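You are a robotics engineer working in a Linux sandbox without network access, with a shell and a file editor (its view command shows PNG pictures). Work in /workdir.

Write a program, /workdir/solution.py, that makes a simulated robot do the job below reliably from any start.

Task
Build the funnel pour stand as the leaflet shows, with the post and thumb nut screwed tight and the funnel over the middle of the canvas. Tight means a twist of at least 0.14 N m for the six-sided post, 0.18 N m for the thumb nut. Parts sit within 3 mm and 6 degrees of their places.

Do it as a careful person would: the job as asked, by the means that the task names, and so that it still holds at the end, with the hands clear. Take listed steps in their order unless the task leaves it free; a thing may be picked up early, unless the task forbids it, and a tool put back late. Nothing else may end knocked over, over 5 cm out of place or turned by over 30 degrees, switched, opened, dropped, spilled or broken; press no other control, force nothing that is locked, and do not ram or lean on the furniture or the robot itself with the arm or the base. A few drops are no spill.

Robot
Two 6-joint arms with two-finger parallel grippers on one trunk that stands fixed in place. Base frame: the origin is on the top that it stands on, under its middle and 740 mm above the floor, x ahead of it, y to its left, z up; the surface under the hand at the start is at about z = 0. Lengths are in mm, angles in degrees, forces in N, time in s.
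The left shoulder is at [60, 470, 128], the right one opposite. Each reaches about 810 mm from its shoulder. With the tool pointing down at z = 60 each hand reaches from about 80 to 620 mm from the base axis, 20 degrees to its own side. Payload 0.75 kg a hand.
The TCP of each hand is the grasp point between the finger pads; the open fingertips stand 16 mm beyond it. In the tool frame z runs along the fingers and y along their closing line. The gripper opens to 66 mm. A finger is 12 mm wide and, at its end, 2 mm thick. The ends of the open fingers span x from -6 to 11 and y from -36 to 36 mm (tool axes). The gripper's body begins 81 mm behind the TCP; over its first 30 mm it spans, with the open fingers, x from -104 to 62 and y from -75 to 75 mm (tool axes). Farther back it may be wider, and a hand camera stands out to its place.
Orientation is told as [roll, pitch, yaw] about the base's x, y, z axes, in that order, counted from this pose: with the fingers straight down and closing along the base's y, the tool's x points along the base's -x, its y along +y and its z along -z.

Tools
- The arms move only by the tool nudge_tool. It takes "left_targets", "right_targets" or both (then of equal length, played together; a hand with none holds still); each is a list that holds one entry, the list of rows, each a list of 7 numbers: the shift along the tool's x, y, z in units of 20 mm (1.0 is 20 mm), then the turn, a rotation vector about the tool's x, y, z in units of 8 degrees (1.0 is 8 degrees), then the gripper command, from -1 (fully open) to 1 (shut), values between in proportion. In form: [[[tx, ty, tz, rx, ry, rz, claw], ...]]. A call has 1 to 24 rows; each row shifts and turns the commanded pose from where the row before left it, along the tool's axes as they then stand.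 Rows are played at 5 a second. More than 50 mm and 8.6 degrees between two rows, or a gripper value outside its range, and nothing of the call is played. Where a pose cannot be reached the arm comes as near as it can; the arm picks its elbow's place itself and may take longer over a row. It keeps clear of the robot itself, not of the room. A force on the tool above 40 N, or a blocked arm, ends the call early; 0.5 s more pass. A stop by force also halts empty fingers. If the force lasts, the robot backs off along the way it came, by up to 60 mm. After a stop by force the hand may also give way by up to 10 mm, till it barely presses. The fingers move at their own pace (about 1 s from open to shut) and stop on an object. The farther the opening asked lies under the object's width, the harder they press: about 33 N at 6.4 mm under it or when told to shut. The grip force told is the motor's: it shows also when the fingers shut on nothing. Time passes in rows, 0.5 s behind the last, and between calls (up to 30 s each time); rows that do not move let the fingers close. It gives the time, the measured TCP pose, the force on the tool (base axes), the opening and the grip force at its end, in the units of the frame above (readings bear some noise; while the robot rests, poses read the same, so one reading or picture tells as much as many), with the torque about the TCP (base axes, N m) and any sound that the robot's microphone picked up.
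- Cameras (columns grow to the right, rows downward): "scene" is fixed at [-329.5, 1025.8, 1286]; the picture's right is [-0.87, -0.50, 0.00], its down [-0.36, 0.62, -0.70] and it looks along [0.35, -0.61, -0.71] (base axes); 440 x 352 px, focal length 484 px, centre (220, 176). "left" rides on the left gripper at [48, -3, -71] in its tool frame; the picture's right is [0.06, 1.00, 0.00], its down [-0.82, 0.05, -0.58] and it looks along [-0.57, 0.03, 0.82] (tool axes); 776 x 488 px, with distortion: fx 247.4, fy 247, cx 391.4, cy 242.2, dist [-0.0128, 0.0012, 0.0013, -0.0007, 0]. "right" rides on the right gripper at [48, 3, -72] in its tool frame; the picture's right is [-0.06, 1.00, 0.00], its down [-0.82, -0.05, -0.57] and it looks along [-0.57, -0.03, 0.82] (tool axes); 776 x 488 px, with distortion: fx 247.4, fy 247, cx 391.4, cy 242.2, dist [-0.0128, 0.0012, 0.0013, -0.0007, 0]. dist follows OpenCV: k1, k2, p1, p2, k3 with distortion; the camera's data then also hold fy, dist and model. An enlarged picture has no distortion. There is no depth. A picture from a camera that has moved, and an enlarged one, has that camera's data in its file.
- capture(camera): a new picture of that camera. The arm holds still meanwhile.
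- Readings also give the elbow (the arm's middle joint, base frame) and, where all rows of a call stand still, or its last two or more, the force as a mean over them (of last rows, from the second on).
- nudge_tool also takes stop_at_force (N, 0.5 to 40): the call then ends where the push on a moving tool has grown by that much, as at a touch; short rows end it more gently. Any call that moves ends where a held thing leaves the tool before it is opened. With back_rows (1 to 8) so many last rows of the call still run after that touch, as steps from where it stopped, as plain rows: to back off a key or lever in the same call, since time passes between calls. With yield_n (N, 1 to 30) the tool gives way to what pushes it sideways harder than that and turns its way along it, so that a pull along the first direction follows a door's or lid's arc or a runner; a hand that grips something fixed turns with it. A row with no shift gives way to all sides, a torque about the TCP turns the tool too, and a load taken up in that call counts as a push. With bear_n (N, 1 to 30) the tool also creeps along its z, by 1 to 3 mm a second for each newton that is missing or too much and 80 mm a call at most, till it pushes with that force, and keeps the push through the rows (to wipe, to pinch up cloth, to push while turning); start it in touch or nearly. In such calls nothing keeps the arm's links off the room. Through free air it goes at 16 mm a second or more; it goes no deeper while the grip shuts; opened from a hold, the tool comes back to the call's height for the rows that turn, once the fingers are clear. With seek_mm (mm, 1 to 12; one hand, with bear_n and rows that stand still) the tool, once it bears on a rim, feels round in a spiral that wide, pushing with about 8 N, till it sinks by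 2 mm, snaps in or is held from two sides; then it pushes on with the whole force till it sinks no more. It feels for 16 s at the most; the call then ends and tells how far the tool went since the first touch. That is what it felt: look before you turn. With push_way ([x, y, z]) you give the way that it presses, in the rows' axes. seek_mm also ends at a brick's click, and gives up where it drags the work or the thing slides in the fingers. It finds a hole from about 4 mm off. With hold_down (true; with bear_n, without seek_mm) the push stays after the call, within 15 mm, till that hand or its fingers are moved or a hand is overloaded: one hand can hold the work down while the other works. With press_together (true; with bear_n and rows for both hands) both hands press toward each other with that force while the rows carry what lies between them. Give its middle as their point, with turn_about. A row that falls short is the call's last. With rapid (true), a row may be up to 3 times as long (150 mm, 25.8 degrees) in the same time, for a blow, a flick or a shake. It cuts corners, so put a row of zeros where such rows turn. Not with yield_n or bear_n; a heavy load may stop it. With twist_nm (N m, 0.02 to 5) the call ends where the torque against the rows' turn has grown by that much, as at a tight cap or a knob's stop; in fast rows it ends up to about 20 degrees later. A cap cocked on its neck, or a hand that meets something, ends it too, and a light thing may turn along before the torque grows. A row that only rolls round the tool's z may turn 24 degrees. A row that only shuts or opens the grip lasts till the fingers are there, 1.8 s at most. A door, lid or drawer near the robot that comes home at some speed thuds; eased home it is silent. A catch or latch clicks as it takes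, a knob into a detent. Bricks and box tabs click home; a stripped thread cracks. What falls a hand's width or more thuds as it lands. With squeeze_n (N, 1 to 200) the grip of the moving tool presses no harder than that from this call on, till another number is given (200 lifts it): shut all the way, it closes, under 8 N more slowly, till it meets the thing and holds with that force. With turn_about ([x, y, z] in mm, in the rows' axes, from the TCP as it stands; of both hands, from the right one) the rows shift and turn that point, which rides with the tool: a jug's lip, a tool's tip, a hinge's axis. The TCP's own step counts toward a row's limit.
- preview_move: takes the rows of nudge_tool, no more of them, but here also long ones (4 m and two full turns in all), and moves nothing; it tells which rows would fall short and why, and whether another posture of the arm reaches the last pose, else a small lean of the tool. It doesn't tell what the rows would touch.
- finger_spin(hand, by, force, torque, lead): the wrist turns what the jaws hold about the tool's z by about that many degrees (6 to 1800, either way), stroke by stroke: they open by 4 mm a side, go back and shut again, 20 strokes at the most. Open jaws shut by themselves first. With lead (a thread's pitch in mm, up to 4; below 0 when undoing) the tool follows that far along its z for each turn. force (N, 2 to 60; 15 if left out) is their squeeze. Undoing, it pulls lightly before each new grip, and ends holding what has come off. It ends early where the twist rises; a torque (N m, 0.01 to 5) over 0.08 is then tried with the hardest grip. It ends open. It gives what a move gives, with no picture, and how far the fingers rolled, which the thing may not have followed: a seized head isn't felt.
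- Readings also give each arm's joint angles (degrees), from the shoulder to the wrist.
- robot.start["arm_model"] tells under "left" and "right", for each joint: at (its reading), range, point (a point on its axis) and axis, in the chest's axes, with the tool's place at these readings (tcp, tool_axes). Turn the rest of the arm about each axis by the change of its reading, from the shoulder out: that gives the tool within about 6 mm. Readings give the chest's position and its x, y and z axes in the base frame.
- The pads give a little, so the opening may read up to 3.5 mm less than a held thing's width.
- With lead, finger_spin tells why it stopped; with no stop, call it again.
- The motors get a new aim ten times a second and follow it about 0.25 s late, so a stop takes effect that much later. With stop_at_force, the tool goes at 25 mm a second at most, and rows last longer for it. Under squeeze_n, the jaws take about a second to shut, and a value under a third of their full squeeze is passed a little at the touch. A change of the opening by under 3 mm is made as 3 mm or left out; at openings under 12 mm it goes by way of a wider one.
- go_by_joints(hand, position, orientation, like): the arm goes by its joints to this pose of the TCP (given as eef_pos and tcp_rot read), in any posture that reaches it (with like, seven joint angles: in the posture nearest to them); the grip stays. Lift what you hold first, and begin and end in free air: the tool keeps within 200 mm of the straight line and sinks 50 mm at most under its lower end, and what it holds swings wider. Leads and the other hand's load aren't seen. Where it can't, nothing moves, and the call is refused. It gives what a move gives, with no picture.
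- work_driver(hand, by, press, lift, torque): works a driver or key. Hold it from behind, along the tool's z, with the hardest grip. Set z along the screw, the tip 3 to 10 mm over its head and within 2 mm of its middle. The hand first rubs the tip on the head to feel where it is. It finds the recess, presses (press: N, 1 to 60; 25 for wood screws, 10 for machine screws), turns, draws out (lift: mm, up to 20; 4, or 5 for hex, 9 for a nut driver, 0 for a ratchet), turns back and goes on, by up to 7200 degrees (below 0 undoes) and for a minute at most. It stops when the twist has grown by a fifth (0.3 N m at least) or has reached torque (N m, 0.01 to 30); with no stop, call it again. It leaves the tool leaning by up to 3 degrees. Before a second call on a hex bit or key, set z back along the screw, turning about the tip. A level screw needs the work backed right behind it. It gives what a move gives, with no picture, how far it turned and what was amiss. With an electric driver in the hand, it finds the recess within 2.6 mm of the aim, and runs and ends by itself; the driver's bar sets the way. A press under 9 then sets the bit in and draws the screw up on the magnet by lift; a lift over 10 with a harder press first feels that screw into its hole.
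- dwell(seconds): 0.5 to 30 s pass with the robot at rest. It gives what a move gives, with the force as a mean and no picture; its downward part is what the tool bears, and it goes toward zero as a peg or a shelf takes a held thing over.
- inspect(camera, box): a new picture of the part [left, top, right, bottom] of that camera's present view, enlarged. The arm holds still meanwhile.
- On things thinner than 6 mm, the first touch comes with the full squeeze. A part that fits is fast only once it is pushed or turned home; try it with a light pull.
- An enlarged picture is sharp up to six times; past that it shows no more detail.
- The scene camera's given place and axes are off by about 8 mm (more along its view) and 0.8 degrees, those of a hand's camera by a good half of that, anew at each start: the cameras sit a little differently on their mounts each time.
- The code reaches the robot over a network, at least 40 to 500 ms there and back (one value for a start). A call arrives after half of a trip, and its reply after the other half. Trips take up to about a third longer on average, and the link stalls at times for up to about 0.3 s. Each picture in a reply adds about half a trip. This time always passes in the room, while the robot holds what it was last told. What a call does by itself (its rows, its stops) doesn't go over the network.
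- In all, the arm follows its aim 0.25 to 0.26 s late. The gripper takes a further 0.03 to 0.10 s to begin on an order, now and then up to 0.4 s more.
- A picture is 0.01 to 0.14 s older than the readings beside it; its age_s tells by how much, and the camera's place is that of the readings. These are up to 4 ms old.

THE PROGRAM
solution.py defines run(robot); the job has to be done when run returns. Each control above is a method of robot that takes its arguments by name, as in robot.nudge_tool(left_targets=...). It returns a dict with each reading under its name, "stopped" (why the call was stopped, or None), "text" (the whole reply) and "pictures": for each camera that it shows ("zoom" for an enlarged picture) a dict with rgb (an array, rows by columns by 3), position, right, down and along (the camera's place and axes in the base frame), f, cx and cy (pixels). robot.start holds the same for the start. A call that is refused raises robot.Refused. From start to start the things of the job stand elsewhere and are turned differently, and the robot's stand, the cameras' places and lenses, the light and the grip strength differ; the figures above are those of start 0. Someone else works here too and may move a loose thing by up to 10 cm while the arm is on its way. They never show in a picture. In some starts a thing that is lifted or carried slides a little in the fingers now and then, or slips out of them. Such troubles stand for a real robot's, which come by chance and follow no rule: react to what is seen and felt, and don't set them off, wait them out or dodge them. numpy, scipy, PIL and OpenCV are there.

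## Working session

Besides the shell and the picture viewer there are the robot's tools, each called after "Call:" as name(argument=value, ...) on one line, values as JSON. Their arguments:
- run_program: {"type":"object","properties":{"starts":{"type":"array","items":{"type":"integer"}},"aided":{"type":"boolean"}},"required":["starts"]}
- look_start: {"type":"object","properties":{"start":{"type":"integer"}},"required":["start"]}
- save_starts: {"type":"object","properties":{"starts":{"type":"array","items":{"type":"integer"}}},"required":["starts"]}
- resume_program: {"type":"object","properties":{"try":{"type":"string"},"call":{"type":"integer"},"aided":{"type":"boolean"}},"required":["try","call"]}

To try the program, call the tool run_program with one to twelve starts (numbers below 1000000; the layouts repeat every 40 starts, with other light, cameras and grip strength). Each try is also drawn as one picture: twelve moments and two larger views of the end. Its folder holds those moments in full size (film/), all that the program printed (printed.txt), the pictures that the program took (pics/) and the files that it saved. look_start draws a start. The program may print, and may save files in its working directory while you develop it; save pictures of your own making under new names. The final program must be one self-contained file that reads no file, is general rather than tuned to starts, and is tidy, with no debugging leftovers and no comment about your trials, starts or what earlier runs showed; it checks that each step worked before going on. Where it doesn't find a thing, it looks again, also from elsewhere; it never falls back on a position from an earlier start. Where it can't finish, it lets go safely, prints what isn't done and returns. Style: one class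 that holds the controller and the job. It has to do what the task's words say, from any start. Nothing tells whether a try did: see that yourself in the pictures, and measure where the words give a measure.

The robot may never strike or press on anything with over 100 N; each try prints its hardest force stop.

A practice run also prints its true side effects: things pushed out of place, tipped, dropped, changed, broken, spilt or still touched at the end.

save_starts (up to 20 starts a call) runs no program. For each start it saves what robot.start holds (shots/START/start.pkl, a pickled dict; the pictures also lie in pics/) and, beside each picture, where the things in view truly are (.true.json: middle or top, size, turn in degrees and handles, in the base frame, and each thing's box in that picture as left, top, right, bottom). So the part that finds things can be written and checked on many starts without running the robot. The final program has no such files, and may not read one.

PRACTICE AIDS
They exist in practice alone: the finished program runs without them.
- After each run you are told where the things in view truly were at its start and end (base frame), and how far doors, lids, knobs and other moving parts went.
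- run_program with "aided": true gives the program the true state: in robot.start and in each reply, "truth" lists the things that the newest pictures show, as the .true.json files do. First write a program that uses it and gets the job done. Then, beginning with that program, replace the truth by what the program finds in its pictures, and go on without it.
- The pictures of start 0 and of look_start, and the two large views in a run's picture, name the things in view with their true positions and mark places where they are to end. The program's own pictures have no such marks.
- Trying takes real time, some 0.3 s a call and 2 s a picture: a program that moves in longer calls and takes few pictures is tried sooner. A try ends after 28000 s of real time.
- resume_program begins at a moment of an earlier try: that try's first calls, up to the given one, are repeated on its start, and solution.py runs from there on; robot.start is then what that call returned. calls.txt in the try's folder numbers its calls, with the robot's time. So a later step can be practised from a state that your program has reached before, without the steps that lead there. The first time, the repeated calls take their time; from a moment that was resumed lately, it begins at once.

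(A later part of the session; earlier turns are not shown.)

```bash
cd /workdir; cat src/f_plan.py
```

```text
# ---------------------------------------------------------------- room to move

BODY = np.array([[(-20, 20), (-75, 75), (-107, -81)], [(-32, 32), (-75, 75), (-109, -104)],
                 [(-35, 20), (-22, 22), (-140, -95)], [(-110, -35), (-22, 22), (-148, -103)],
                 [(40, 66), (-20, 20), (-104, -71)], [(-35, 35), (-35, 35), (-235, -140)]], float)
BODY_POINTS = np.vstack([grid(*(np.linspace(*ends, 4) for ends in box)).reshape(-1, 3) for box in BODY])
FINGER_PLANES = np.unique(ConvexHull(FINGER.corners).equations.round(5), axis=0)
ROBOT = np.vstack([skin_points(rod(radius, 0, height), 12) + (x, y, 0) for x, y, radius, height in
                   ((0, 0, 58, 110), (-25, 0, 40, 260), (60, 470, 75, 190), (60, -470, 75, 190))])
BACK = shift(-45 * Z)
PINCH = 12


def make_scene(things, points):
    """What the hand has to keep clear of: the things that lie flat as a ground, all else as points."""
    flats = [thing for thing in things if thing.name in ("board", "pan")]
    points = np.vstack([points] + [apply(thing.pose, thing.skin[thing.skin[:, 2] > FLOOR + 1] if thing.name == "pan"
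                                         else thing.skin) for thing in things if thing.name != "board"])
    return Record(flats=flats, points=points, tree=cKDTree(points))


def ground(scene, points):
    """The height of the table, the board or the pan's floor under each point."""
    height = np.zeros(len(points))
    for flat in scene.flats:
        over = (abs(apply(inverse(flat.pose), points)) < flat.shape.corners.max(0) + 2)[:, :2].all(1)
        height = np.maximum(height, over * min(flat.shape.corners[:, 2].max(), FLOOR))
    return height


def hand_distance(points, tool, gap):
    """How near the hand comes to the points, up to 25 mm."""
    points = apply(inverse(tool), points)
    points = points[(abs(points - (-22, 0, -110)) < (113, 100, 152)).all(1)]
    body = points[points[:, 2] < -46]
    body = (abs(body[:, None] - BODY.mean(2)) - np.ptp(BODY, axis=2) / 2).max(2).min(initial=25)
    points[:, 1] = abs(points[:, 1]) - gap / 2
    return min(body, (points @ FINGER_PLANES[:, :3].T + FINGER_PLANES[:, 3]).max(1).min(initial=25))


def clearance(scene, tool, gap):
    """How near the hand comes to the things around it, and to the ground."""
    finger = FINGER.corners + gap / 2 * Y
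    corners = apply(tool, np.vstack([finger, finger * [1, -1, 1], BODY_POINTS]))
    corners = corners[corners[:, 2] < 40]
    return hand_distance(scene.points, tool, gap), (corners[:, 2] - ground(scene, corners)).min(initial=25)


def crowding(scene, gap, *tools, wanted=9):
    """The cost of too little room around the hand in any of these poses; infinite if it would touch."""
    cost = 0
    for tool in tools:
        beside, below = clearance(scene, tool, gap)
        if min(beside, below) < 1.2:
            return np.inf
        cost = max(cost, (3 * max(1 - beside / wanted, 0)) ** 2 + max(3 - below, 0) ** 2)
    return cost


def strain(arm, *tools):
    """The cost of coming near the arm's limits in any of these poses; infinite out of reach."""
    joints = joints_for(arm, np.array(np.broadcast_arrays(*tools)))
    spare = np.where(np.ptp(joints, axis=0).max(-1) < 90, leeway(arm, joints).min(0), -1)
    return np.where(spare > 2, (np.maximum(18 - spare, 0) / 6) ** 2, np.inf)


def lean_of(tools):
    return angle(tools[..., :3, 2], -Z)


def cheapest(costs, extra):
    """The index at which the costs plus an extra cost, dearer to reckon, are least, and that sum."""
    best, least = None, np.inf
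    for index in zip(*np.unravel_index(np.argsort(costs, axis=None), costs.shape)):
        if costs[index] >= least:
            break
        total = costs[index] + extra(*index)
        if total < least:
            best, least = index, total
    return best, least


def within_reach(arm, tool, spare=6):
    """The pose, drawn toward the shoulder as far as the stretched arm needs."""
    for _ in range(40):
        if joints_for(arm, tool)[2] - arm.crank + min(arm.offsets[2], 0) > 15 + spare:
            break
        tool = shift(8 * unit((arm.shoulder - tool[:3, 3]) * [1, 1, 0])) @ tool
    return tool


def route(arm, scene, goal):
    """Joint angles that lead to the goal by the lowest way that leaves room; None if there is none."""
    load = apply(arm.grip, arm.held.skin[::3]) if arm.held else np.zeros((0, 3))

    def room(tool):
        points = apply(tool, load)
        return min(*clearance(scene, tool, arm.gap), scene.tree.query(points, distance_upper_bound=25)[0].min(initial=25),
                   (points[:, 2] - ground(scene, points)).min(initial=25))

    best, most, ends = None, -6, (room(arm.tool), room(goal))
    for height in (0, 80, 110, 140, 170, 200, 230, 260, 300):
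        tops = [within_reach(arm, shift((height - tool[2, 3]) * Z) @ tool) for tool in (arm.tool, goal) if tool[2, 3] < height]
        corners = np.clip([arm.q, *(joints_for(arm, tool) for tool in (*tops, goal))], *(arm.limits + (3, -3)).T)
        tools = true_tool(arm, np.vstack([np.linspace(a, b, 2 + int((abs(b - a) * (5, 4, 3, 2, 2, 1)).max() / 10))
                                          for a, b in zip(corners, corners[1:])]))
        gone = [length(tools[:, :3, 3] - end[:3, 3]) + angle(tools[:, :3, 0], end[:3, 0]) for end in (arm.tool, goal)]
        wanted = np.minimum(18, np.minimum(ends[0] + gone[0] / 5, ends[1] + gone[1] / 5) - 2)
        spare = min(room(tool) - need for tool, need in zip(tools, wanted))
        if spare > most:
            best, most = list(corners[1:]), spare
        if spare > 0:
            break
    return best


# ---------------------------------------------------------------- choosing poses

def sight(arm, point, yaw, lean, distance):
    """The tool pose from which the hand's camera has the point in the clear part of its picture."""
    tool = tool_pose((0, 0, 0), yaw, lean, yaw)
    return shift(point - apply(tool, arm.mount[:3, 3] + distance * unit((-0.2, 0, 1)))) @ tool


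def plan_sight(arm, scene, blockers, point, distance, eyes):
    """A pose near the present one that shows the point well, and from another side than these eyes did."""
    tools = np.array([sight(arm, point, yaw, lean, distance * more)
                      for yaw in steps(0, 330, 30) for lean in (-10, 10, 25, 40) for more in (1, 1.25)])
    joints, rays = joints_for(arm, tools), (tools @ arm.mount)[:, :3, 3] - point
    costs = strain(arm, tools) + abs(joints - arm.q).max(1) / 100 + length(rays) / 100 + (angle(rays, Z) / 40) ** 2
    for eye in eyes:
        costs += (np.maximum(45 - angle(rays, eye - point), 0) / 10) ** 2

    def extra(k):
        hidden = ~in_sight(viewpoint(arm, joints[k], OPEN), point + 12 * STAR, blockers)
        return hidden.sum() + crowding(scene, OPEN, tools[k], wanted=25)

    best, _ = cheapest(costs, extra)
    return tools[best] if best else within_reach(arm, sight(arm, point, 0, 0, 400))


def plan_transfer(arm, scene, thing, seat, mouth):
    """The best grasp for moving a part onto a seat, and the tool's pose there; None if the arm can't."""
    grip = GRIPS[thing.name]
    picks, own = thing.pose @ grip.grasps, apply(thing.pose, thing.skin)
    costs = grip.costs + strain(arm, picks, picks @ BACK, shift(50 * Z) @ picks) + (lean_of(picks) / 40) ** 2
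    usable = (costs < np.inf) & (lean_of(picks) < 80) & (abs(picks[:, 2, 1]) < 0.75)
    grasps, picks = grip.grasps[usable], picks[usable]
    places = seat @ turn(Z, np.arange(0, 360, grip.period or 15)) @ grasps[:, None]
    costs = (costs[usable, None] + strain(arm, places, shift((mouth + 18) * Z) @ places, places @ shift(-25 * Z))
             + (lean_of(places) / 35) ** 2)
    roll = joints_for(arm, places)[..., 5]
    costs += ((roll + 120) / 100) ** 2 if thing.name in THREADS and mouth else (roll / 200) ** 2

    @cache
    def taking(k):
        if hand_distance(own, picks[k], grip.wide) < 2:
            return np.inf
        return crowding(scene, grip.wide, picks[k], picks[k] @ shift(-20 * Z)) + crowding(scene, OPEN, picks[k] @ BACK) / 2

    @cache
    def placing(*numbers):
        tool = np.reshape(numbers, (4, 4))
        return crowding(scene, grip.wide, tool, tool @ shift(-25 * Z), shift(mouth / 2 * Z) @ tool, shift(mouth * Z) @ tool,
                        wanted=6)

    best, cost = cheapest(costs, lambda k, n: taking(k) + (taking(k) < np.inf and placing(*places[k, n].round(3).flat)))
    return best and Record(arm=arm, grasp=grasps[best[0]], place=places[best], seat=seat, mouth=mouth, cost=cost)


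def best_plan(plans):
    return min(filter(None, plans), key=lambda plan: plan.cost, default=None)


def free_spots(scene, near, radius, count):
    """Level places with room for a thing of that radius and for the hand, best near the given point."""
    spots = grid(steps(140, 470, 15), steps(-450, 450, 15), [0]).reshape(-1, 3)
    levels = np.array([ground(scene, spots + (radius + 5) * way) for way in turn(Z, steps(0, 315, 45))[:, :3, 0]])
    spots[:, 2] = levels[0]
    room = cKDTree(scene.points[:, :2]).query(spots[:, :2])[0] - radius
    costs = length(spots - near) / 100 + (np.maximum(70 - room, 0) / 20) ** 2
    costs[(np.ptp(levels, axis=0) > 0) | (levels[0] >= FLOOR) | (room < 12)] = np.inf
    chosen = []
    while len(chosen) < count and costs.min() < np.inf:
        chosen.append(spots[costs.argmin()])
        costs[length(spots - chosen[-1]) < 70] = np.inf
    return chosen


def rests_at(thing, spot, arm):
    """Poses in which a part can be left at the spot: standing, or lying with its top toward the arm."""
    poses = [turn(Z, heading(arm.shoulder - spot) + yaw) @ turn(Y, tilt)
             for tilt in GRIPS[thing.name].rests for yaw in ((0, -70, 70) if tilt else (0,))]
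    return [shift(spot - apply(pose, thing.shape.middle) * [1, 1, 0] - apply(pose, thing.shape.corners)[:, 2].min() * Z) @ pose
            for pose in poses]


def plan_move(arms, scene, thing, seat):
    """The best first move toward the seat: straight onto it, or to a rest where the part can be grasped anew."""
    mouth = GRIPS[thing.name].mouth
    best = best_plan(plan_transfer(arm, scene, thing, seat, mouth) for arm in arms)
    if best and best.cost < 12:
        return best
    for spot in free_spots(scene, middle_of(thing), thing.shape.radius, 5):
        arm = min(arms, key=lambda arm: length(arm.shoulder - spot))
        for rest in rests_at(thing, spot, arm):
            first = plan_transfer(arm, scene, thing, rest, 0)
            then = first and best_plan(plan_transfer(other, scene, make_thing(thing.name, rest), seat, mouth) for other in arms)
            if then:
                first.cost += then.cost + 3
                best = best_plan([best, first])
        if best and best.cost < 18:
            break
    return best


def plan_put_aside(arm, scene):
    """A resting pose near by for the part that the arm holds, and the tool's pose there; None if there is none."""
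    part, wide = arm.held, GRIPS[arm.held.name].wide
    for spot in free_spots(scene, middle_of(part), part.shape.radius, 8):
        rests = np.array([rest for yaw in steps(0, 330, 30) for rest in turn_about(spot, Z, yaw) @ rests_at(part, spot, arm)])
        rests = (rests[:, None] @ turn(Z, steps(0, 330, 30))).reshape(-1, 4, 4)
        places = rests @ inverse(arm.grip)
        best, _ = cheapest(strain(arm, places, places @ BACK) + (lean_of(places) / 20) ** 2,
                           lambda k: crowding(scene, wide, places[k], places[k] @ BACK))
        if best:
            return rests[best], places[best]
    return None


def tool_at_seat(tool, grip, seat, period):
    """The pose, turned least from the tool's, at which a part held with that grip sits on the seat."""
    tool = swing((tool @ grip)[:3, 2], seat[:3, 2]) @ tool
    if period:
        tool = turn(seat[:3, 2], -wrap(heading((inverse(seat) @ tool @ grip)[:3, 0]), period)) @ tool
    return shift(seat[:3, 3] - (tool @ grip)[:3, 3]) @ tool


def canvas_stances(pose, grasp, props, tilt):
    """Two poses at a resting canvas: with the open lower finger at its edge, and holding it tilted on its farthest prop.

    The hand is too wide to lie level so near the table, so it always comes at a tilt.
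    """
    way = unit(grasp[:3, 2] * [1, 1, 0])
    edge, prop = grasp[:3, 3] * [1, 1, 0] - PINCH * way, way * dot(apply(inverse(pose), props), way).max()
    return (pose @ turn_about(edge, np.cross(Z, way), tilt) @ shift((OPEN / 2 - 8) * Z) @ grasp,
            pose @ turn_about(prop, np.cross(Z, way), tilt) @ grasp)


def riser_tops(seat):
    return apply(seat @ shift(-MIDDLE), (PINS[:, None] + 11.5 * turn(Z, steps(0, 330, 30))[:, :3, 0]).reshape(-1, 3))


def plan_canvas(arm, scene, pose, props, seat):
    """The best pinch for moving the canvas from its props onto the risers, and the tilts; None if the arm can't."""
    choices = grid(steps(0, 270, 90), steps(-30, 30, 10), steps(-40, 40, 10), (-90, 90)).reshape(-1, 4)
    side, skew, aside, roll = choices[(choices[:, 0] % 180 > 0) | (abs(choices[:, 2]) < 30)].T
    grasps = (turn(Z, side) @ shift(np.c_[np.where(side % 180, -50, -75), aside, np.full(len(side), 8)])
              @ turn(Z, skew) @ shift(PINCH * X) @ turn(Y, 90) @ turn(Z, roll))

    def stance(poses, grasp, props, tilts):
        options = [(pose, tilt) for pose in poses for tilt in tilts]
        under, holding = np.swapaxes([canvas_stances(pose, grasp, props, tilt) for pose, tilt in options], 0, 1)
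        under = shift(-4 * Z) @ under
        costs = strain(arm, under, under @ BACK, holding, shift(40 * Z) @ holding) + [(tilt / 20) ** 2 for _, tilt in options]
        best, cost = cheapest(costs, lambda k: crowding(scene, OPEN, under[k], under[k] @ BACK) + crowding(scene, 16, holding[k]))
        return best and options[best[0]], cost

    @cache
    def ends(k):
        pick, cost = stance([pose], grasps[k], props, steps(15, 35, 5))
        place, more = stance([seat, seat @ turn(Z, 180)], grasps[k], riser_tops(seat), steps(15, 30, 5)) if pick else (None, 0)
        return Record(arm=arm, grasp=grasps[k], pick=pick, place=place, cost=costs[k] + cost + more)

    costs = (skew / 15) ** 2 + (aside / 20) ** 2
    best, _ = cheapest(costs, lambda k: ends(k).cost - costs[k])
    return best and ends(best[0])


def plan_shove(arms, scene, tools, move, gap, costs=0):
    """The arm, and the one of these tool poses, from which the move (in the base frame) is easiest to make."""
    costs = costs + (lean_of(tools) / 25) ** 2 + [strain(arm, tools, tools @ BACK, move @ tools) for arm in arms]
    best, _ = cheapest(costs, lambda _, k: crowding(scene, gap, tools[k], tools[k] @ BACK, move @ tools[k]))
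    return best and Record(arm=arms[best[0]], tool=tools[best[1]], move=move, gap=gap)


def pan_strain(left, right, poses):
    """How hard the pins, the stud and the canvas's middle are to work at, for each place of the pan."""
    def beyond(points, centre, limit, sign=1):
        places = (poses[..., None, :2, :2] @ np.atleast_2d(points)[:, :2, None])[..., 0] + poses[..., None, :2, 3]
        return np.maximum(sign * (length(places - centre[:2]) - limit), 0).max(-1)

    return ((beyond(STUD, right.shoulder, 485) / 15) ** 2 + (beyond(MIDDLE, right.shoulder, 525) / 30) ** 2
            + (beyond(PINS, left.shoulder, 555) / 30) ** 2
            + (beyond(PINS, np.zeros(2), 155, -1) / 15) ** 2 + (beyond(STUD, np.zeros(2), 190, -1) / 10) ** 2)


def plan_pan_place(left, right, pan, things, yaw):
    """The place, on a free straight way and turned little from that yaw, at which both arms can do their work best."""
    low = np.vstack([ROBOT] + [apply(thing.pose, thing.skin) for thing in things])
    low = low[(low[:, 2] < 25) & (length(low - pan.pose[:3, 3]) < 420)]
    moves = grid(steps(-240, 60, 5), steps(-80, 80, 4), steps(-20, 20, 5)).reshape(-1, 3)
    poses = shift(moves * [1, 1, 0]) @ pan.pose @ turn(Z, moves[:, 2])

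    def room(pose):
        return abs(apply(inverse(pose), low)[:, :2]).max(1).min() - 110

    def extra(k):
        way = length(moves[k] * [1, 1, 2])
        for share in (1, 0.5, 0.25, 0.75, 0.1):
            if room(between(pan.pose, poses[k], share)) < min(10, now + share * way / 8 - 1):
                return np.inf
        return 0

    now = room(pan.pose)
    costs = (pan_strain(left, right, poses) + length(moves * [1, 1, 4]) / 80 + 0.5 * moves.any(1)
             + np.maximum(abs(wrap(heading(poses[:, :3, 0]) - yaw)) - 20, 0) ** 2)
    return poses[cheapest(costs, extra)[0]]


def plan_drag(arms, scene, pan, goal):
    """The best pinch on the rim for sliding the pan to the goal: where the force has to act, and pulling if it can."""
    side, along, spin, lean = grid(steps(0, 270, 90), steps(-90, 90, 10), (0, 180), steps(-30, 30, 15)).reshape(-1, 4).T
    tips = turn(Z, side) @ shift(np.c_[along, np.full(len(side), 108.5), 12.5 + abs(lean) / 12])
    tools, move = pan.pose @ tips @ turn(Z, spin) @ turn(Y, lean) @ DOWN @ shift(-13.5 * Z), goal @ inverse(pan.pose)
    twist, spots = twist_of(inverse(pan.pose) @ goal), tips[:, :2, 3]
    way = unit(twist[:2])
    aside = spots @ [way[1], -way[0]] - 85 ** 2 * twist[5] * RAD / max(length(twist[:2]), 5)
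    costs = (aside / 15) ** 2 + 1.5 * (spots @ way < 0) + 99 * (length((move @ tools)[:, :2, 3]) < 145)
    return plan_shove(arms, scene, tools, move, 24, costs)


def plan_push(arms, scene, canvas, goal):
    """Two open fingertips against the side of the canvas that stands out most from the goal."""
    sides = turn(Z, steps(0, 270, 90)) @ shift([(75, 0, 0), (50, 0, 0)] * 2)
    gaps = np.array([apply(inverse(goal @ side), apply(canvas.pose @ side, [-30 * Y, 30 * Y]))[:, 0].max() for side in sides])
    side, start = goal @ sides[gaps.argmax()], gaps.max() + 6
    tools = np.array([side @ shift((start + reach, 0, 22)) @ turn(Z, spin) @ DOWN for spin, reach in ((180, 7.2), (0, 11.6))])
    return plan_shove(arms, scene, tools, shift(-start * side[:3, 0]), 56, np.array([0, 1]))


def plan_ring_turn(arms, scene, ring, degrees):
    """A grip round the ring for turning the ring arm about the post."""
    spin, lean = grid((0, 180), steps(-30, 30, 15)).reshape(-1, 2).T
    tools = ring.pose @ shift((105, 0, 5)) @ turn(Z, spin) @ turn(Y, lean) @ DOWN @ shift(-12 * Z)
    return plan_shove(arms, scene, tools, turn_about(ring.pose[:3, 3], Z, degrees), OPEN)
```

```bash
cd /workdir; cat dev/mk.py dev/tail.py dev/R.py dev/c.py dev/ed.py dev/pics.py dev/build.py
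```

```text
"""mk.py [RUN CALL] [until=N] [files]: the logged build; with RUN and CALL it resumes from that step's snapshot"""
import sys,build
a=sys.argv[1:]; extra=''
if a and a[0][0].isdigit(): extra+='RESUME = %r, %s\n'%tuple(a[:2]); a=a[2:]
for x in a: extra+='_J.until = %s\n'%x[6:] if x.startswith('until=') else open('/workdir/dev/'+x).read()
open('/workdir/solution.py','w').write("import os\nos.environ['OMP_NUM_THREADS']=os.environ['OPENBLAS_NUM_THREADS']='1'\n"+build.source()+open('/workdir/dev/tail.py').read()+extra)


# ================================================================ development harness
import pickle, time, sys, os, traceback, glob, resource
np.set_printoptions(precision=1, suppress=True, linewidth=200)
_out = open(os.environ.get('OUT', 'out.txt'), 'a')
_J = Record(job=None, depth=0)
def log(*a):
    print('#%-4d' % (_J.job.robot.n if _J.job and _J.job.robot else 0) + '  ' * _J.depth, *a, file=_out, flush=True)
def _strip(rep, n):
    rep = dict(rep); pics = rep.get('pictures') or {}
    if n:
        for v in pics.values(): os.makedirs('p', exist_ok=True); cv2.imwrite('p/%d.png' % n, v['rgb'])
    rep['pictures'] = {k: {**v, 'rgb': None} for k, v in pics.items()}; return rep
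SNAPPED = ['track_pan', 'measure_grip', 'detect', 'confirm', 'pick', 'shove', 'insert', 'tighten', 'move_canvas', 'travel']
def read_calls(run):
    f = open(glob.glob('/workdir/runs/%s/calls.pkl' % run)[0], 'rb')
    try:
        while 1: yield pickle.load(f)
    except (EOFError, pickle.UnpicklingError): pass
class Halt(BaseException): pass
class Recorder:
    def __init__(s, robot):
        s.r = robot; s.n = 0; s.Refused = robot.Refused; s.start = robot.start
        s.f = open('calls.pkl', 'wb'); pickle.dump((0, 'start', {}, _strip(s.start, 0)), s.f)
    def __getattr__(s, name):
        def call(**kw):
            s.n += 1
            try: rep = getattr(s.r, name)(**kw)
            except s.r.Refused as e:
                log('REFUSED', name, e); s.n -= REFUSED_UNCOUNTED; raise
            pickle.dump((s.n, name, kw, _strip(rep, s.n if name in ('capture', 'inspect') else 0)), s.f); s.f.flush()
            if rep.get('stopped'): log('STOP', rep['stopped'][:90], *[l[-24:] for l in rep['text'].splitlines() if 'first touch' in l])
            if 'sound' in rep.get('text', '').lower(): log('SOUND', [l for l in rep['text'].splitlines() if 'sound' in l.lower()])
            return rep
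        return call
REFUSED_UNCOUNTED = 0
def _pose(T): return '%s t%.0f h%.0f' % (T[:3, 3], angle(T[:3, 2], Z), heading(T[:3, 0]))
def _tool(T): return '%s lean %.0f>%.0f' % (T[:3, 3], lean_of(T), heading(T[:3, 2]))
def _show(x):
    if isinstance(x, Record): return getattr(x, 'hand', None) or getattr(x, 'name', '')
    return '%.1f' % x if isinstance(x, (int, float)) else ''
def _force(arm): return 'F%s gap %.1f' % (np.array(_J.job.reading[arm.hand + '_contact_force']), arm.gap)
def _wrap(name, after=None, enter=True):
    owner = FunnelStand if hasattr(FunnelStand, name) else None
    fn = getattr(owner, name) if owner else globals()[name]
    def call(*a, **k):
        b = a[1:] if owner else a; t = time.process_time()
        if enter: log(name, *filter(None, map(_show, b)))
        _J.depth += enter
        try: r = fn(*a, **k)
        finally: _J.depth -= enter
        if after:
            m = after(r, *b, **k); t = time.process_time() - t
            if m: log('=' if enter else name, m, '(%.0fs)' % t if t > 3 and not enter else '')
        return r
    setattr(owner, name, call) if owner else globals().__setitem__(name, call)
_support = support
def support(*a):
    _J.last = _support(*a); return _J.last
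_wrap('survey', lambda r: ' | '.join('%s %s' % (t.name, _pose(t.pose)) for t in [_J.job.pan] + _J.job.fixtures[:3]) + ' errors %s' % [a.errors[:6] for a in _J.job.arms])
for _n in ('place_pan', 'install', 'install_canvas', 'move_canvas', 'tighten', 'search', 'recover', 'set_down', 'insert'): _wrap(_n)
_wrap('find', lambda r, name, *a: '%s %s' % (name, '%s %.2f/%.2f' % (_pose(r.pose), *r.score) if r else None), False)
_wrap('track_pan', lambda r, v: '%s %s %.2f/%.2f' % (r, _pose(_J.job.pan.pose), *_support(_J.job.pan, v, _J.job.blockers(_J.job.pan))), False)
_wrap('confirm', lambda r, arm, p: '%s %.2f' % (_pose(p.pose), _J.last[0]), False)
_wrap('measure_grip', lambda r, arm, v: 'in tool %s axis %s %.2f' % (arm.grip[:3, 3], 100 * arm.grip[:3, 2], _support(arm.held, v, _J.job.blockers(arm.held))[0]), False)
_wrap('take_hold', lambda r, arm, p, *a: '%s in tool %s %s' % (p.name, arm.grip[:3, 3], _force(arm)), False)
_wrap('plan_move', lambda r, arms, sc, t, seat: r and '%s %.1f pick %s place %s %s' % (r.arm.hand, r.cost, _tool(t.pose @ r.grasp), _tool(r.place), '' if r.seat is seat else 'REST') or 'NONE', False)
_wrap('plan_canvas', lambda r, *a: r and '%.1f pick %s tilt %d place %s tilt %d' % (r.cost, _tool(r.pick[0] @ r.grasp), r.pick[1], _tool(r.place[0] @ r.grasp), r.place[1]) or 'NONE', False)
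_wrap('plan_pan_place', lambda r, *a: _pose(r), False)
_wrap('shove', lambda r, plan, pinch: '%s from %s by %s got %s' % (plan.arm.hand, _tool(plan.tool), (plan.move @ plan.tool - plan.tool)[:3, 3], r[:3, 3]))
_wrap('lower', lambda r, arm, goal, mouth: '%s miss %s %s' % (r, arm.tool[:3, 3] - goal[:3, 3], _force(arm)), False)
_wrap('track_base', lambda r, p, v: p.seat[0] != 'pan' and '%s %.2f' % (_pose(_J.job.named(p.seat[0]).pose), _J.last[0]), False)
_wrap('on_seat', lambda r, p: '%s %s' % (r, twist_of(inverse(_J.job.seat_of(p)) @ p.pose)[:3]), False)
_wrap('ring_offset', lambda r: '%.2f' % r, False)
_wrap('roll', lambda r, arm, d, **k: r and 'q5 %.0f T%s %s' % (arm.q[5], 100 * np.array(_J.job.reading[arm.hand + '_wrist_torque']), _force(arm)), False)
_wrap('gone', lambda r, t, *a: r and t.name, False)
_wrap('route', lambda r, arm, sc, goal: r is None and 'NONE %s -> %s' % (_tool(arm.tool), _tool(goal)), False)
_init = Setback.__init__
Setback.__init__ = lambda s, m: (log('SETBACK', m), _init(s, m))[1]
# ---- snapshots
import io
_IDS = {id(v): (n, k) for n, kind in KINDS.items() for k, v in vars(kind).items() if v is not None}
class _Rgb(np.ndarray): pass
_make_view = make_view
def make_view(picture, arm, reading):
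    v = _make_view(picture, arm, reading); v.rgb = v.rgb.view(_Rgb); v.rgb.call = _J.job.robot.n if _J.job else 0; return v
class _P(pickle.Pickler):
    def persistent_id(s, o):
        if id(o) in _IDS: return ('kind', *_IDS[id(o)])
        if isinstance(o, _Rgb) and hasattr(o, 'call'): return ('rgb', o.call)
        if isinstance(o, Recorder): return ('robot',)
class _U(pickle.Unpickler):
    def persistent_load(s, p):
        if p[0] == 'kind': return getattr(KINDS.get(p[1]), p[2], None)
        if p[0] == 'robot': return None
        rgb = cv2.GaussianBlur(cv2.imread('/workdir/runs/%s/p/%d.png' % (s.run, p[1])), (0, 0), 0.7).view(_Rgb); rgb.call = p[1]; return rgb
def snap(label, *args):
    if not _J.job.robot or not _J.job.robot.r: return
    b = io.BytesIO(); state = dict(vars(_J.job)); state['reading'] = {k: v for k, v in state['reading'].items() if k != 'pictures'}
    _P(b).dump((state, args))
    with open('snaps.pkl', 'ab') as f: pickle.dump((_J.job.robot.n, label, b.getvalue()), f)
def snaps(run):
    f = open('/workdir/runs/%s/snaps.pkl' % run, 'rb')
    try:
        while 1: yield pickle.load(f)
    except (EOFError, pickle.UnpicklingError): pass
def unsnap(run, data):
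    u = _U(io.BytesIO(data)); u.run = run; state, args = u.load(); job = FunnelStand.__new__(FunnelStand); vars(job).update(state); return job, args
def _snapping(name):
    fn = getattr(FunnelStand, name)
    def call(s, *a, **k):
        snap(name, a, k); return fn(s, *a, **k)
    setattr(FunnelStand, name, call)
for _n in SNAPPED: _snapping(_n)
_persist = FunnelStand.persist
def _persist2(s, step, *a):
    _J.step += 1
    if _J.step <= _J.skip: return True
    if _J.step > _J.until: return False
    def again(*b):
        _J.tries[_J.step] = _J.tries.get(_J.step, 0) + 1
        if _J.tries[_J.step] > _J.most: raise Halt()
        log('STEP', _J.step); snap('step', _J.step); return step(*b)
    return _persist(s, again, *a)
FunnelStand.persist = _persist2
_J.step, _J.skip, _J.until, _J.tries, _J.most = 0, 0, 99, {}, 3
RESUME = None
def run(robot):
    rec = Recorder(robot); _J.job = FunnelStand(rec)
    if RESUME:
        _J.job, (step,) = unsnap(RESUME[0], [d for n, label, d in snaps(RESUME[0]) if (n, label) == (RESUME[1], 'step')][-1])
        _J.job.robot, rec.n, _J.skip = rec, RESUME[1], step - 1
    try: _J.job.build()
    except Halt: log('HALT'); print('halted in step', _J.step)
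    except Exception: log(traceback.format_exc()); raise
    log('END t=%.0f cpu=%.0f mem=%d' % (_J.job.reading['t'], time.process_time(), resource.getrusage(resource.RUSAGE_SELF).ru_maxrss / 1024))
"""from R import *; J,(a,k)=state('028_start3',200,'track_pan') -> job state and arguments at that snapshot; sol.* holds the program"""
import os,sys,types,linecache,build
os.environ.setdefault('OUT','/dev/stdout'); os.environ['OMP_NUM_THREADS']=os.environ['OPENBLAS_NUM_THREADS']='1'
text=build.source()+open('/workdir/dev/tail.py').read(); sol=types.ModuleType('sol'); sys.modules['sol']=sol
linecache.cache['/workdir/dev/_sol.py']=(len(text),None,text.splitlines(True),'/workdir/dev/_sol.py'); exec(compile(text,'/workdir/dev/_sol.py','exec'),sol.__dict__)
globals().update({k:v for k,v in sol.__dict__.items() if not k.startswith('__')})
from mont import mont
def states(run,label,lo=0,hi=99999):
    for n,l,d in snaps(run):
        if l==label and lo<=n<=hi:
            J,a=unsnap(run,d); J.n=n; sol._J.job=J; sol._J.depth=0; yield J,a
def state(run,n,label): return next(states(run,label,n))
def draw(v,things,blockers=(),gamma=1,W=500):
    s=min(W/v.rgb.shape[1],W/v.rgb.shape[0]); im=cv2.resize((255*(np.asarray(v.rgb)/255.)**gamma).astype(np.uint8),None,fx=s,fy=s,interpolation=cv2.INTER_AREA if s<1 else cv2.INTER_CUBIC)
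    for t in things:
        for u in (outline(v,t,blockers,5/s).pixels+.5)*s-.5: cv2.circle(im,tuple(np.round(u*16).astype(int).tolist()),12,(0,255,0),-1,cv2.LINE_AA,4)
    return im
def show(ims,cols=3,labels=None): mont(ims,cols,'/workdir/pics/a.png',labels=labels)
import sys,numpy as np
from R import *
run,lo,hi,h=sys.argv[1],int(sys.argv[2]),int(sys.argv[3]),sys.argv[4]
for n,name,kw,r in read_calls(run):
    if lo<=n<=hi and h+'_eef_pos' in r:
        rows=np.array(kw.get(h+'_targets',[[[0]*7]])[0])
        print(n,name[:5],len(rows),'d',(read_pose(r,h)[:3,:3]@rows[:,:3].sum(0)*20),'pos',np.array(r[h+'_eef_pos']),'yaw',r[h+'_tcp_rot'][2],'F',np.array(r[h+'_contact_force']),'T',100*np.array(r[h+'_wrist_torque']),'gap',r[h+'_finger_gap'],r['stopped'] or '')
def edit(path, *pairs):
    path='/workdir/'+path; s=open(path).read()
    for a,b in pairs:
        assert s.count(a)==1,(s.count(a),a)
        s=s.replace(a,b)
    open(path,'w').write(s)
def redef(path, name, text):
    """replaces a function or method"""
    import re
    path='/workdir/'+path; s=open(path).read(); ind=re.match(r' *',text.lstrip('\n'))[0]
    m=re.search(r'^%sdef %s\(.*?(?=\n+(?:%s|)[^ \n]|\Z)'%(ind,name,ind),s,re.S|re.M); assert m,name
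    open(path,'w').write(s[:m.start()]+text.strip('\n')+s[m.end():]+('\n' if m.end()==len(s) else ''))
import sys,glob,cv2,numpy as np,os
from mont import mont
d=sorted(glob.glob('/workdir/runs/%s*'%sys.argv[1]))[0]; fs=[f for f in sorted(glob.glob(d+'/pics/*.png')) if not os.path.basename(f).startswith('000')]
lo=int(sys.argv[2]) if len(sys.argv)>2 else 0; hi=int(sys.argv[3]) if len(sys.argv)>3 else 9999; W=int(sys.argv[4]) if len(sys.argv)>4 else 400
fs=[f for f in fs if lo<=int(os.path.basename(f).split('_')[0])<=hi]
def rd(f):
    im=cv2.imread(f)[...,::-1]; im=(255*(im/255.)**.75).astype(np.uint8); s=min(W/im.shape[1],W*.75/im.shape[0]); return cv2.resize(im,None,fx=s,fy=s,interpolation=cv2.INTER_AREA)
mont([rd(f) for f in fs],min(len(fs),1600//W),'/workdir/pics/a.png',labels=[os.path.basename(f)[:-4] for f in fs])
import glob,sys,types
def files(): return sorted(glob.glob('/workdir/src/[a-z]_*.py'))
def source(): return ''.join(open(f).read() for f in files())
def load():
    m=types.ModuleType('sol'); sys.modules['sol']=m; text=source()
    import linecache; name='/workdir/dev/_sol.py'; linecache.cache[name]=(len(text),None,text.splitlines(True),name)
    exec(compile(text,name,'exec'),m.__dict__)
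    return m
if __name__=='__main__': open('/workdir/solution.py','w').write(source())
```

```bash
cd /workdir/runs; for s in 2 3 36; do echo "== $s"; cut -c1-170 028_start$s/out.txt | awk '/STEP 2/{p=1} /STEP 3/{p=0} p'; done
```

```text
== 2
#57   STEP 2
#57   place_pan
#57     plan_pan_place [196.1 -13.9   0. ] t0 h-95 
#57     shove 200.0
#69       STOP stopped in row 14 (left hand): the arm was blocked; the commanded pose is now the measured
#73     = left from [414.6  30.2  26. ] lean 0>-90 by [-86.5 -26.7   0. ] got [-128.1  -46.1    0. ] 
#78     track_pan True [171.2 -17.7  -0.5] t0 h-100 0.68/0.87 
#78     plan_pan_place [196.2 -21.7  -0.5] t0 h-95 
#78     shove 200.0
#89       STOP stopped in row 21 (right hand): the arm was blocked; the commanded pose is now the measure
#93     = right from [274.5 -56.8  25.2] lean 0>-162 by [28.   5.1 -0. ] got [42.8 -3.1  0. ] 
#98     track_pan True [215.  -31.5  -0.5] t0 h-97 0.69/0.85 
#98     plan_pan_place [215.  -31.5  -0.5] t0 h-97 
== 3
#57   STEP 2
#57   place_pan
#57     plan_pan_place [194.4 -13.3   0. ] t0 h-94 
#57     shove 200.0
#66       STOP stopped in row 14 (left hand): the arm was blocked; the commanded pose is now the measured
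#67       STOP stopped in row 14 (left hand): the arm was blocked; the commanded pose is now the measured
#68       STOP stopped in row 12 (left hand): the arm was blocked; the commanded pose is now the measured
#69       STOP stopped in row 12 (left hand): the arm was blocked; the commanded pose is now the measured
#70       STOP stopped in row 12 (left hand): the arm was blocked; the commanded pose is now the measured
#73     = left from [444.8  37.   26.8] lean 15>-94 by [-88.7 -15.2   0. ] got [-72.3  -6.8   0. ] 
#78     track_pan True [262.8   1.8  -0.7] t0 h-92 0.71/0.90 
#78     plan_pan_place [202.8 -10.2  -0.7] t0 h-97 
#78     shove 200.0
#90       STOP stopped in row 17 (left hand): the arm was blocked; the commanded pose is now the measured
#91       STOP stopped in row 19 (left hand): the arm was blocked; the commanded pose is now the measured
#94     = left from [371.6   8.4  25. ] lean 0>-146 by [-59.8 -21.5   0. ] got [-58.1 -22.9   0. ] 
#99     track_pan True [205.2  -9.8  -0.9] t0 h-98 0.60/0.81 
#99     plan_pan_place [205.2  -9.8  -0.9] t0 h-98 
== 36
#67   STEP 2
#67   place_pan
#67     plan_pan_place [269.1  15.4   0. ] t0 h102 
#67     shove 200.0
#82     = left from [177.3  97.2  26. ] lean 0>-88 by [-33.2 -16.7   0. ] got [-31.5 -21.1   0. ] 
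#87     track_pan True [268.6  10.   -0.7] t0 h102 0.59/0.92 
#87     plan_pan_place [268.6  10.   -0.7] t0 h102 
```

```bash
cd /workdir/runs; ls 028_start2; cat 028_start2/printed.txt | head -30; head -5 028_start2/calls.txt; tail -3 028_start2/calls.txt
```

```text
calls.pkl
calls.txt
film
film.png
out.txt
p
pics
printed.txt
snaps.pkl
solution.py
Setback: the riser is held askew
Setback: the post isn't to be found
The stand is built.
1 2.6 s nudge_tool
2 4.4 s nudge_tool
3 5.5 s dwell
4 5.6 s capture
5 7.2 s nudge_tool
1008 1819.9 s inspect
1009 1827.2 s nudge_tool
1010 1828.0 s nudge_tool
```

```bash
cd /workdir/dev; python3 c.py 028_start2 62 73 left | cut -c1-200; echo; python3 c.py 028_start2 85 93 right | cut -c1-200; echo;  python3 c.py 028_start3 63 73 left| cut -c1-200;  echo; python3 c.py 028_start3 87 94 left| cut -c1-200; echo;  python3 c.py 028_start36 74 82 left| cut -c1-200
```

```text
62 nudge 2 d [ 1.5 -3.4 25.5] pos [413.9  29.3  61.6] yaw -94.9 F [  9.4 -11.3  -2.8] T [10.  8. -3.] gap 23.8 
63 nudge 3 d [ -2.5   2.5 -31.7] pos [413.3  29.8  46.4] yaw -94.9 F [-9.4 12.5 -0.1] T [14. 18. -1.] gap 23.8 
64 nudge 5 d [ -0.3   0.2 -22. ] pos [414.4  27.9  29.7] yaw -94.8 F [ 2.3 -1.5  5.2] T [21. 20. -2.] gap 23.8 
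65 nudge 2 d [ 0.3 -0.   8.3] pos [412.9  27.7  28.8] yaw -94.4 F [  9.1 -10.6   2.1] T [21. 20. -1.] gap 23.8 
66 nudge 2 d [ 2.1  2.7 -1.3] pos [414.5  30.   26.3] yaw -94.8 F [ 3.8 -5.   0.7] T [15. -7.  0.] gap 23.8 
67 nudge 2 d [0. 0. 0.] pos [412.2  29.5  26.2] yaw -95.0 F [-2.1  1.8  0.2] T [3. 0. 3.] gap 3.8 
68 nudge 11 d [-84.7 -36.3   1.5] pos [390.   39.4  26.5] yaw -91.7 F [ 27.4 -11.1  -3.7] T [ 5. 12.  1.] gap 4.1 
69 nudge 17 d [-58.  -32.2  -1.6] pos [376.3  34.5  26.6] yaw -92.4 F [ 1.1 -2.9  2.2] T [34. 34.  5.] gap 3.9 stopped in row 14 (left hand): the arm was blocked; the commanded pose is now the measure
70 nudge 20 d [-160.1  -68.3   20.2] pos [283.6 -16.4  28.7] yaw -104.7 F [ 25.1 -20.4  -6.7] T [ 49. -14.   1.] gap 3.9 
71 nudge 3 d [60.7 26.9  2.7] pos [278.7 -18.5  28.5] yaw -105.3 F [  3.8 -13.5 -13.9] T [-16.   2.  10.] gap 3.8 
72 nudge 2 d [0. 0. 0.] pos [284.7 -17.4  38.2] yaw -105.1 F [ 5.5 -8.9 -5.5] T [-16.   5.   4.] gap 23.8 
73 nudge 7 d [-1.3 -1.6 47.5] pos [284.1 -17.8  81.6] yaw -105.2 F [ 1.5 -2.3 -7.1] T [-35.  -6.   0.] gap 23.8 

85 nudge 8 d [29.5  6.1  1.2] pos [278.2 -49.2  25.1] yaw 79.6 F [-19.3 -20.2   8.9] T [  8. -12. -56.] gap 4.3 
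86 nudge 12 d [21.6 -2.1 -0.5] pos [285.1 -42.2  24.9] yaw 81.2 F [-19.9 -16.1   6.2] T [ -5.   3. -49.] gap 4.1 
87 nudge 14 d [ 13.7 -10.5  -0.9] pos [285.6 -41.9  24.9] yaw 80.9 F [-16.1   1.4  15. ] T [-43.  50. -56.] gap 4.1 
88 nudge 19 d [ 13.2 -10.6   4.8] pos [288.9 -42.   25.1] yaw 81.0 F [-14.3  10.9  -3.4] T [-17.  54. -58.] gap 4.1 
89 nudge 21 d [ 9.1 -9.4 -4. ] pos [293.1 -43.5  25.3] yaw 80.8 F [-3.6 -8.1 -1.5] T [ 32. -20.  -5.] gap 3.8 stopped in row 21 (right hand): the arm was blocked; the commanded pose is now the measure
90 nudge 21 d [ 73.5 -46.9   2.2] pos [315.8 -59.   25.6] yaw 79.3 F [-20.   -4.3  -9.4] T [ 67.  -9. -39.] gap 3.9 
91 nudge 3 d [-48.8  31.9   2.9] pos [319.2 -61.6  25.7] yaw 78.9 F [ -8.2 -11.1  -6. ] T [ 15. -36.  -9.] gap 3.8 
92 nudge 2 d [0. 0. 0.] pos [319.7 -57.7  28.8] yaw 79.3 F [-1.8 -3.2 -2. ] T [14.  5. -5.] gap 23.8 
93 nudge 7 d [ 2.3  1.6 59.8] pos [319.2 -58.2  77.7] yaw 79.4 F [ 0.9  2.2 -7.3] T [ 30. -11.   0.] gap 23.8 

63 nudge 5 d [ -0.2  -4.2 -17.8] pos [445.2  32.9  28.8] yaw 84.8 F [ 2.3 -1.3  4.8] T [11. 22. -4.] gap 24.5 
64 nudge 2 d [0. 0. 0.] pos [444.1  32.8  27.8] yaw 84.7 F [-2.2  3.3  4.9] T [-6.  2. -3.] gap 3.9 
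65 nudge 11 d [-86.2 -27.4  12. ] pos [411.1  53.   29. ] yaw 91.2 F [ 25.6 -10.1  -4.4] T [ 9. 43. 16.] gap 3.9 
66 nudge 16 d [-50.9 -33.2  -1.4] pos [399.4  49.8  28.9] yaw 90.9 F [ 0.8 -2.1  1.5] T [31. 16.  1.] gap 3.9 stopped in row 14 (left hand): the arm was blocked; the commanded pose is now the measured
67 nudge 19 d [-131.9  -99.2    1.3] pos [383.7  34.6  29.7] yaw 87.7 F [ 2.2 -2.9  1.5] T [26. 21.  0.] gap 3.9 stopped in row 14 (left hand): the arm was blocked; the commanded pose is now the measu
68 nudge 19 d [-138.8  -96.8   -4.1] pos [382.1  33.6  29.7] yaw 87.5 F [-6.9  7.8 -4.5] T [  3. -12.   5.] gap 3.9 stopped in row 12 (left hand): the arm was blocked; the commanded pose is now the me
69 nudge 19 d [-143.   -93.9   -6.2] pos [374.5  28.6  30.2] yaw 86.4 F [-6.8  6.7 -4.5] T [  8. -10.  -2.] gap 3.9 stopped in row 12 (left hand): the arm was blocked; the commanded pose is now the me
70 nudge 18 d [-136.4  -86.9   -9.2] pos [371.2  26.2  30.1] yaw 85.9 F [-7.   6.9 -4.9] T [ -7. -14.   0.] gap 3.9 stopped in row 12 (left hand): the arm was blocked; the commanded pose is now the me
71 nudge 2 d [ 1.  -1.3  4.5] pos [371.1  26.5  30.2] yaw 86.1 F [ 0.6 -1.5 -2.1] T [39.  9. -4.] gap 3.9 
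72 nudge 2 d [0. 0. 0.] pos [372.3  26.9  30.4] yaw 86.0 F [ 1.  -1.  -0.9] T [24.  4. -5.] gap 24.0 
73 nudge 7 d [ 2.3  9.7 60.5] pos [373.7  37.6  83.6] yaw 86.1 F [ 2.1 -3.3 -5.1] T [-22. -10.   3.] gap 24.0 

87 nudge 2 d [ 1.1  1.4 16. ] pos [369.3   2.5  25.5] yaw -93.1 F [ 12.4 -20.1  -2.1] T [-21. -10.  -2.] gap 24.5 
88 nudge 2 d [0. 0. 0.] pos [369.9   3.2  25.7] yaw -93.4 F [ 13.1 -18.6   0.2] T [21. 16. -6.] gap 3.9 
89 nudge 10 d [-60.4 -28.   -1.9] pos [362.2   6.7  26.1] yaw -92.6 F [ 23.3 -14.8   0.1] T [-7. 12. 12.] gap 4.1 
90 nudge 18 d [-47.8 -22.4  -1.3] pos [344.7   2.5  26.2] yaw -93.7 F [-0.5 -0.5  0.7] T [27. 36.  6.] gap 3.9 stopped in row 17 (left hand): the arm was blocked; the commanded pose is now the measure
91 nudge 19 d [-115.4  -59.     5.5] pos [311.1 -19.6  27.2] yaw -99.9 F [-4.4  6.7  0.3] T [32.  3.  1.] gap 3.9 stopped in row 19 (left hand): the arm was blocked; the commanded pose is now the meas
92 nudge 2 d [ 0.7 -1.4  4.8] pos [311.1 -19.6  27.2] yaw -99.8 F [-5.9 10.6 -0.2] T [-33.   5.   2.] gap 3.9 
93 nudge 2 d [0. 0. 0.] pos [312.7 -19.1  27.9] yaw -99.7 F [-5.   7.9 -3.5] T [-3. 14.  6.] gap 24.0 
94 nudge 7 d [ 0.6 -2.7 64.2] pos [314.3 -20.4  81.4] yaw -99.6 F [ 0.8 -1.3 -7.9] T [-26.  -1.   4.] gap 24.0 

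74 nudge 2 d [-0.6  1.8  3.9] pos [177.8  96.2  44. ] yaw -90.1 F [-0.1 -2.3 -5.8] T [-26. -20.  -7.] gap 24.1 
75 nudge 5 d [  0.3   2.9 -29.5] pos [179.   93.8  25.4] yaw -89.8 F [ 0.7 -2.   5.5] T [32.  2. -6.] gap 24.1 
76 nudge 2 d [-0.3 -0.5  6.8] pos [178.5  96.2  23.3] yaw -90.5 F [  4.4 -12.6  -3.2] T [30.  0. -3.] gap 24.1 
77 nudge 2 d [0. 0. 0.] pos [178.7  96.3  23.3] yaw -90.3 F [  3.3 -12.1   0.5] T [48.  6.  1.] gap 3.8 
78 nudge 9 d [-32.8 -20.9  -6.5] pos [172.   88.3  23.5] yaw -80.3 F [ 7.3 17.   5.1] T [-20.  -5. -52.] gap 5.2 
79 nudge 12 d [-24.9  -7.5   7. ] pos [147.1  75.   23.7] yaw -80.2 F [11.6 -7.6 -1.5] T [ 14.  -8. -35.] gap 3.8 
80 nudge 2 d [26.5  4.7 -0.3] pos [144.9  74.5  23.7] yaw -80.1 F [  3.1 -14.4  -1.2] T [44.  0. -7.] gap 3.8 
81 nudge 2 d [0. 0. 0.] pos [144.9  75.7  23.9] yaw -79.6 F [ 1.5 -4.9 -3.1] T [-29.   1.   7.] gap 23.8 
82 nudge 7 d [ 0.4 -2.6 47.5] pos [145.1  77.5  66.6] yaw -79.6 F [-0.3 -0.5 -8.1] T [-28.  -9.  -2.] gap 23.8 
```

```bash
cd /workdir/runs; for d in 025_* 028_*; do echo $d $(stat -c %y $d/solution.py | cut -c12-19) $(ls -tr --time-style=full-iso -l $d | awk 'NR==2{print $7,$9}' | cut -c1-8) $(ls -t --time-style=full-iso -l $d | awk 'NR==2{print $7}' | cut -c1-8); done; ls -l --time-style=full-iso 028_start2/p | awk '{print $7}' | cut -c1-8 | sort | sed -n '2p;$p'; ls -l --time-style=full-iso 028_start3/p | awk '{print $7}' | cut -c1-8 | sort | sed -n '2p;$p'; ls -l --time-style=full-iso 028_start36/p | awk '{print $7}' | cut -c1-8 | sort | sed -n '2p;$p'; df -h /workdir | tail -1; du -sh /workdir/runs; free -m
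```

```text
025_start1 16:48:28 00:00:00 16:49:47
025_start11 16:48:24 00:00:00 16:49:44
025_start13 16:47:48 00:00:00 16:49:14
025_start18 16:48:23 00:00:00 16:49:47
025_start2 16:47:48 00:00:00 16:49:13
025_start22 16:48:07 00:00:00 16:49:35
025_start24 16:47:48 00:00:00 16:49:22
025_start27 16:47:49 00:00:00 16:49:24
025_start28 16:48:08 00:00:00 16:49:35
025_start39 16:48:08 00:00:00 16:49:37
025_start5 16:48:05 00:00:00 16:49:27
025_start9 16:48:27 00:00:00 16:49:50
028_start2 19:03:38 00:00:00 19:29:08
028_start3 19:03:37 00:00:00 19:32:16
028_start36 19:03:38 00:00:00 19:17:14
19:03:45
19:28:22
19:03:44
19:31:32
19:03:45
19:16:47
/dev/vda        252G  4.1G   78G   5% /
2.3G	/workdir/runs
               total        used        free      shared  buff/cache   available
Mem:            3984         347        3372          13         495        3637
Swap:              0           0           0
```

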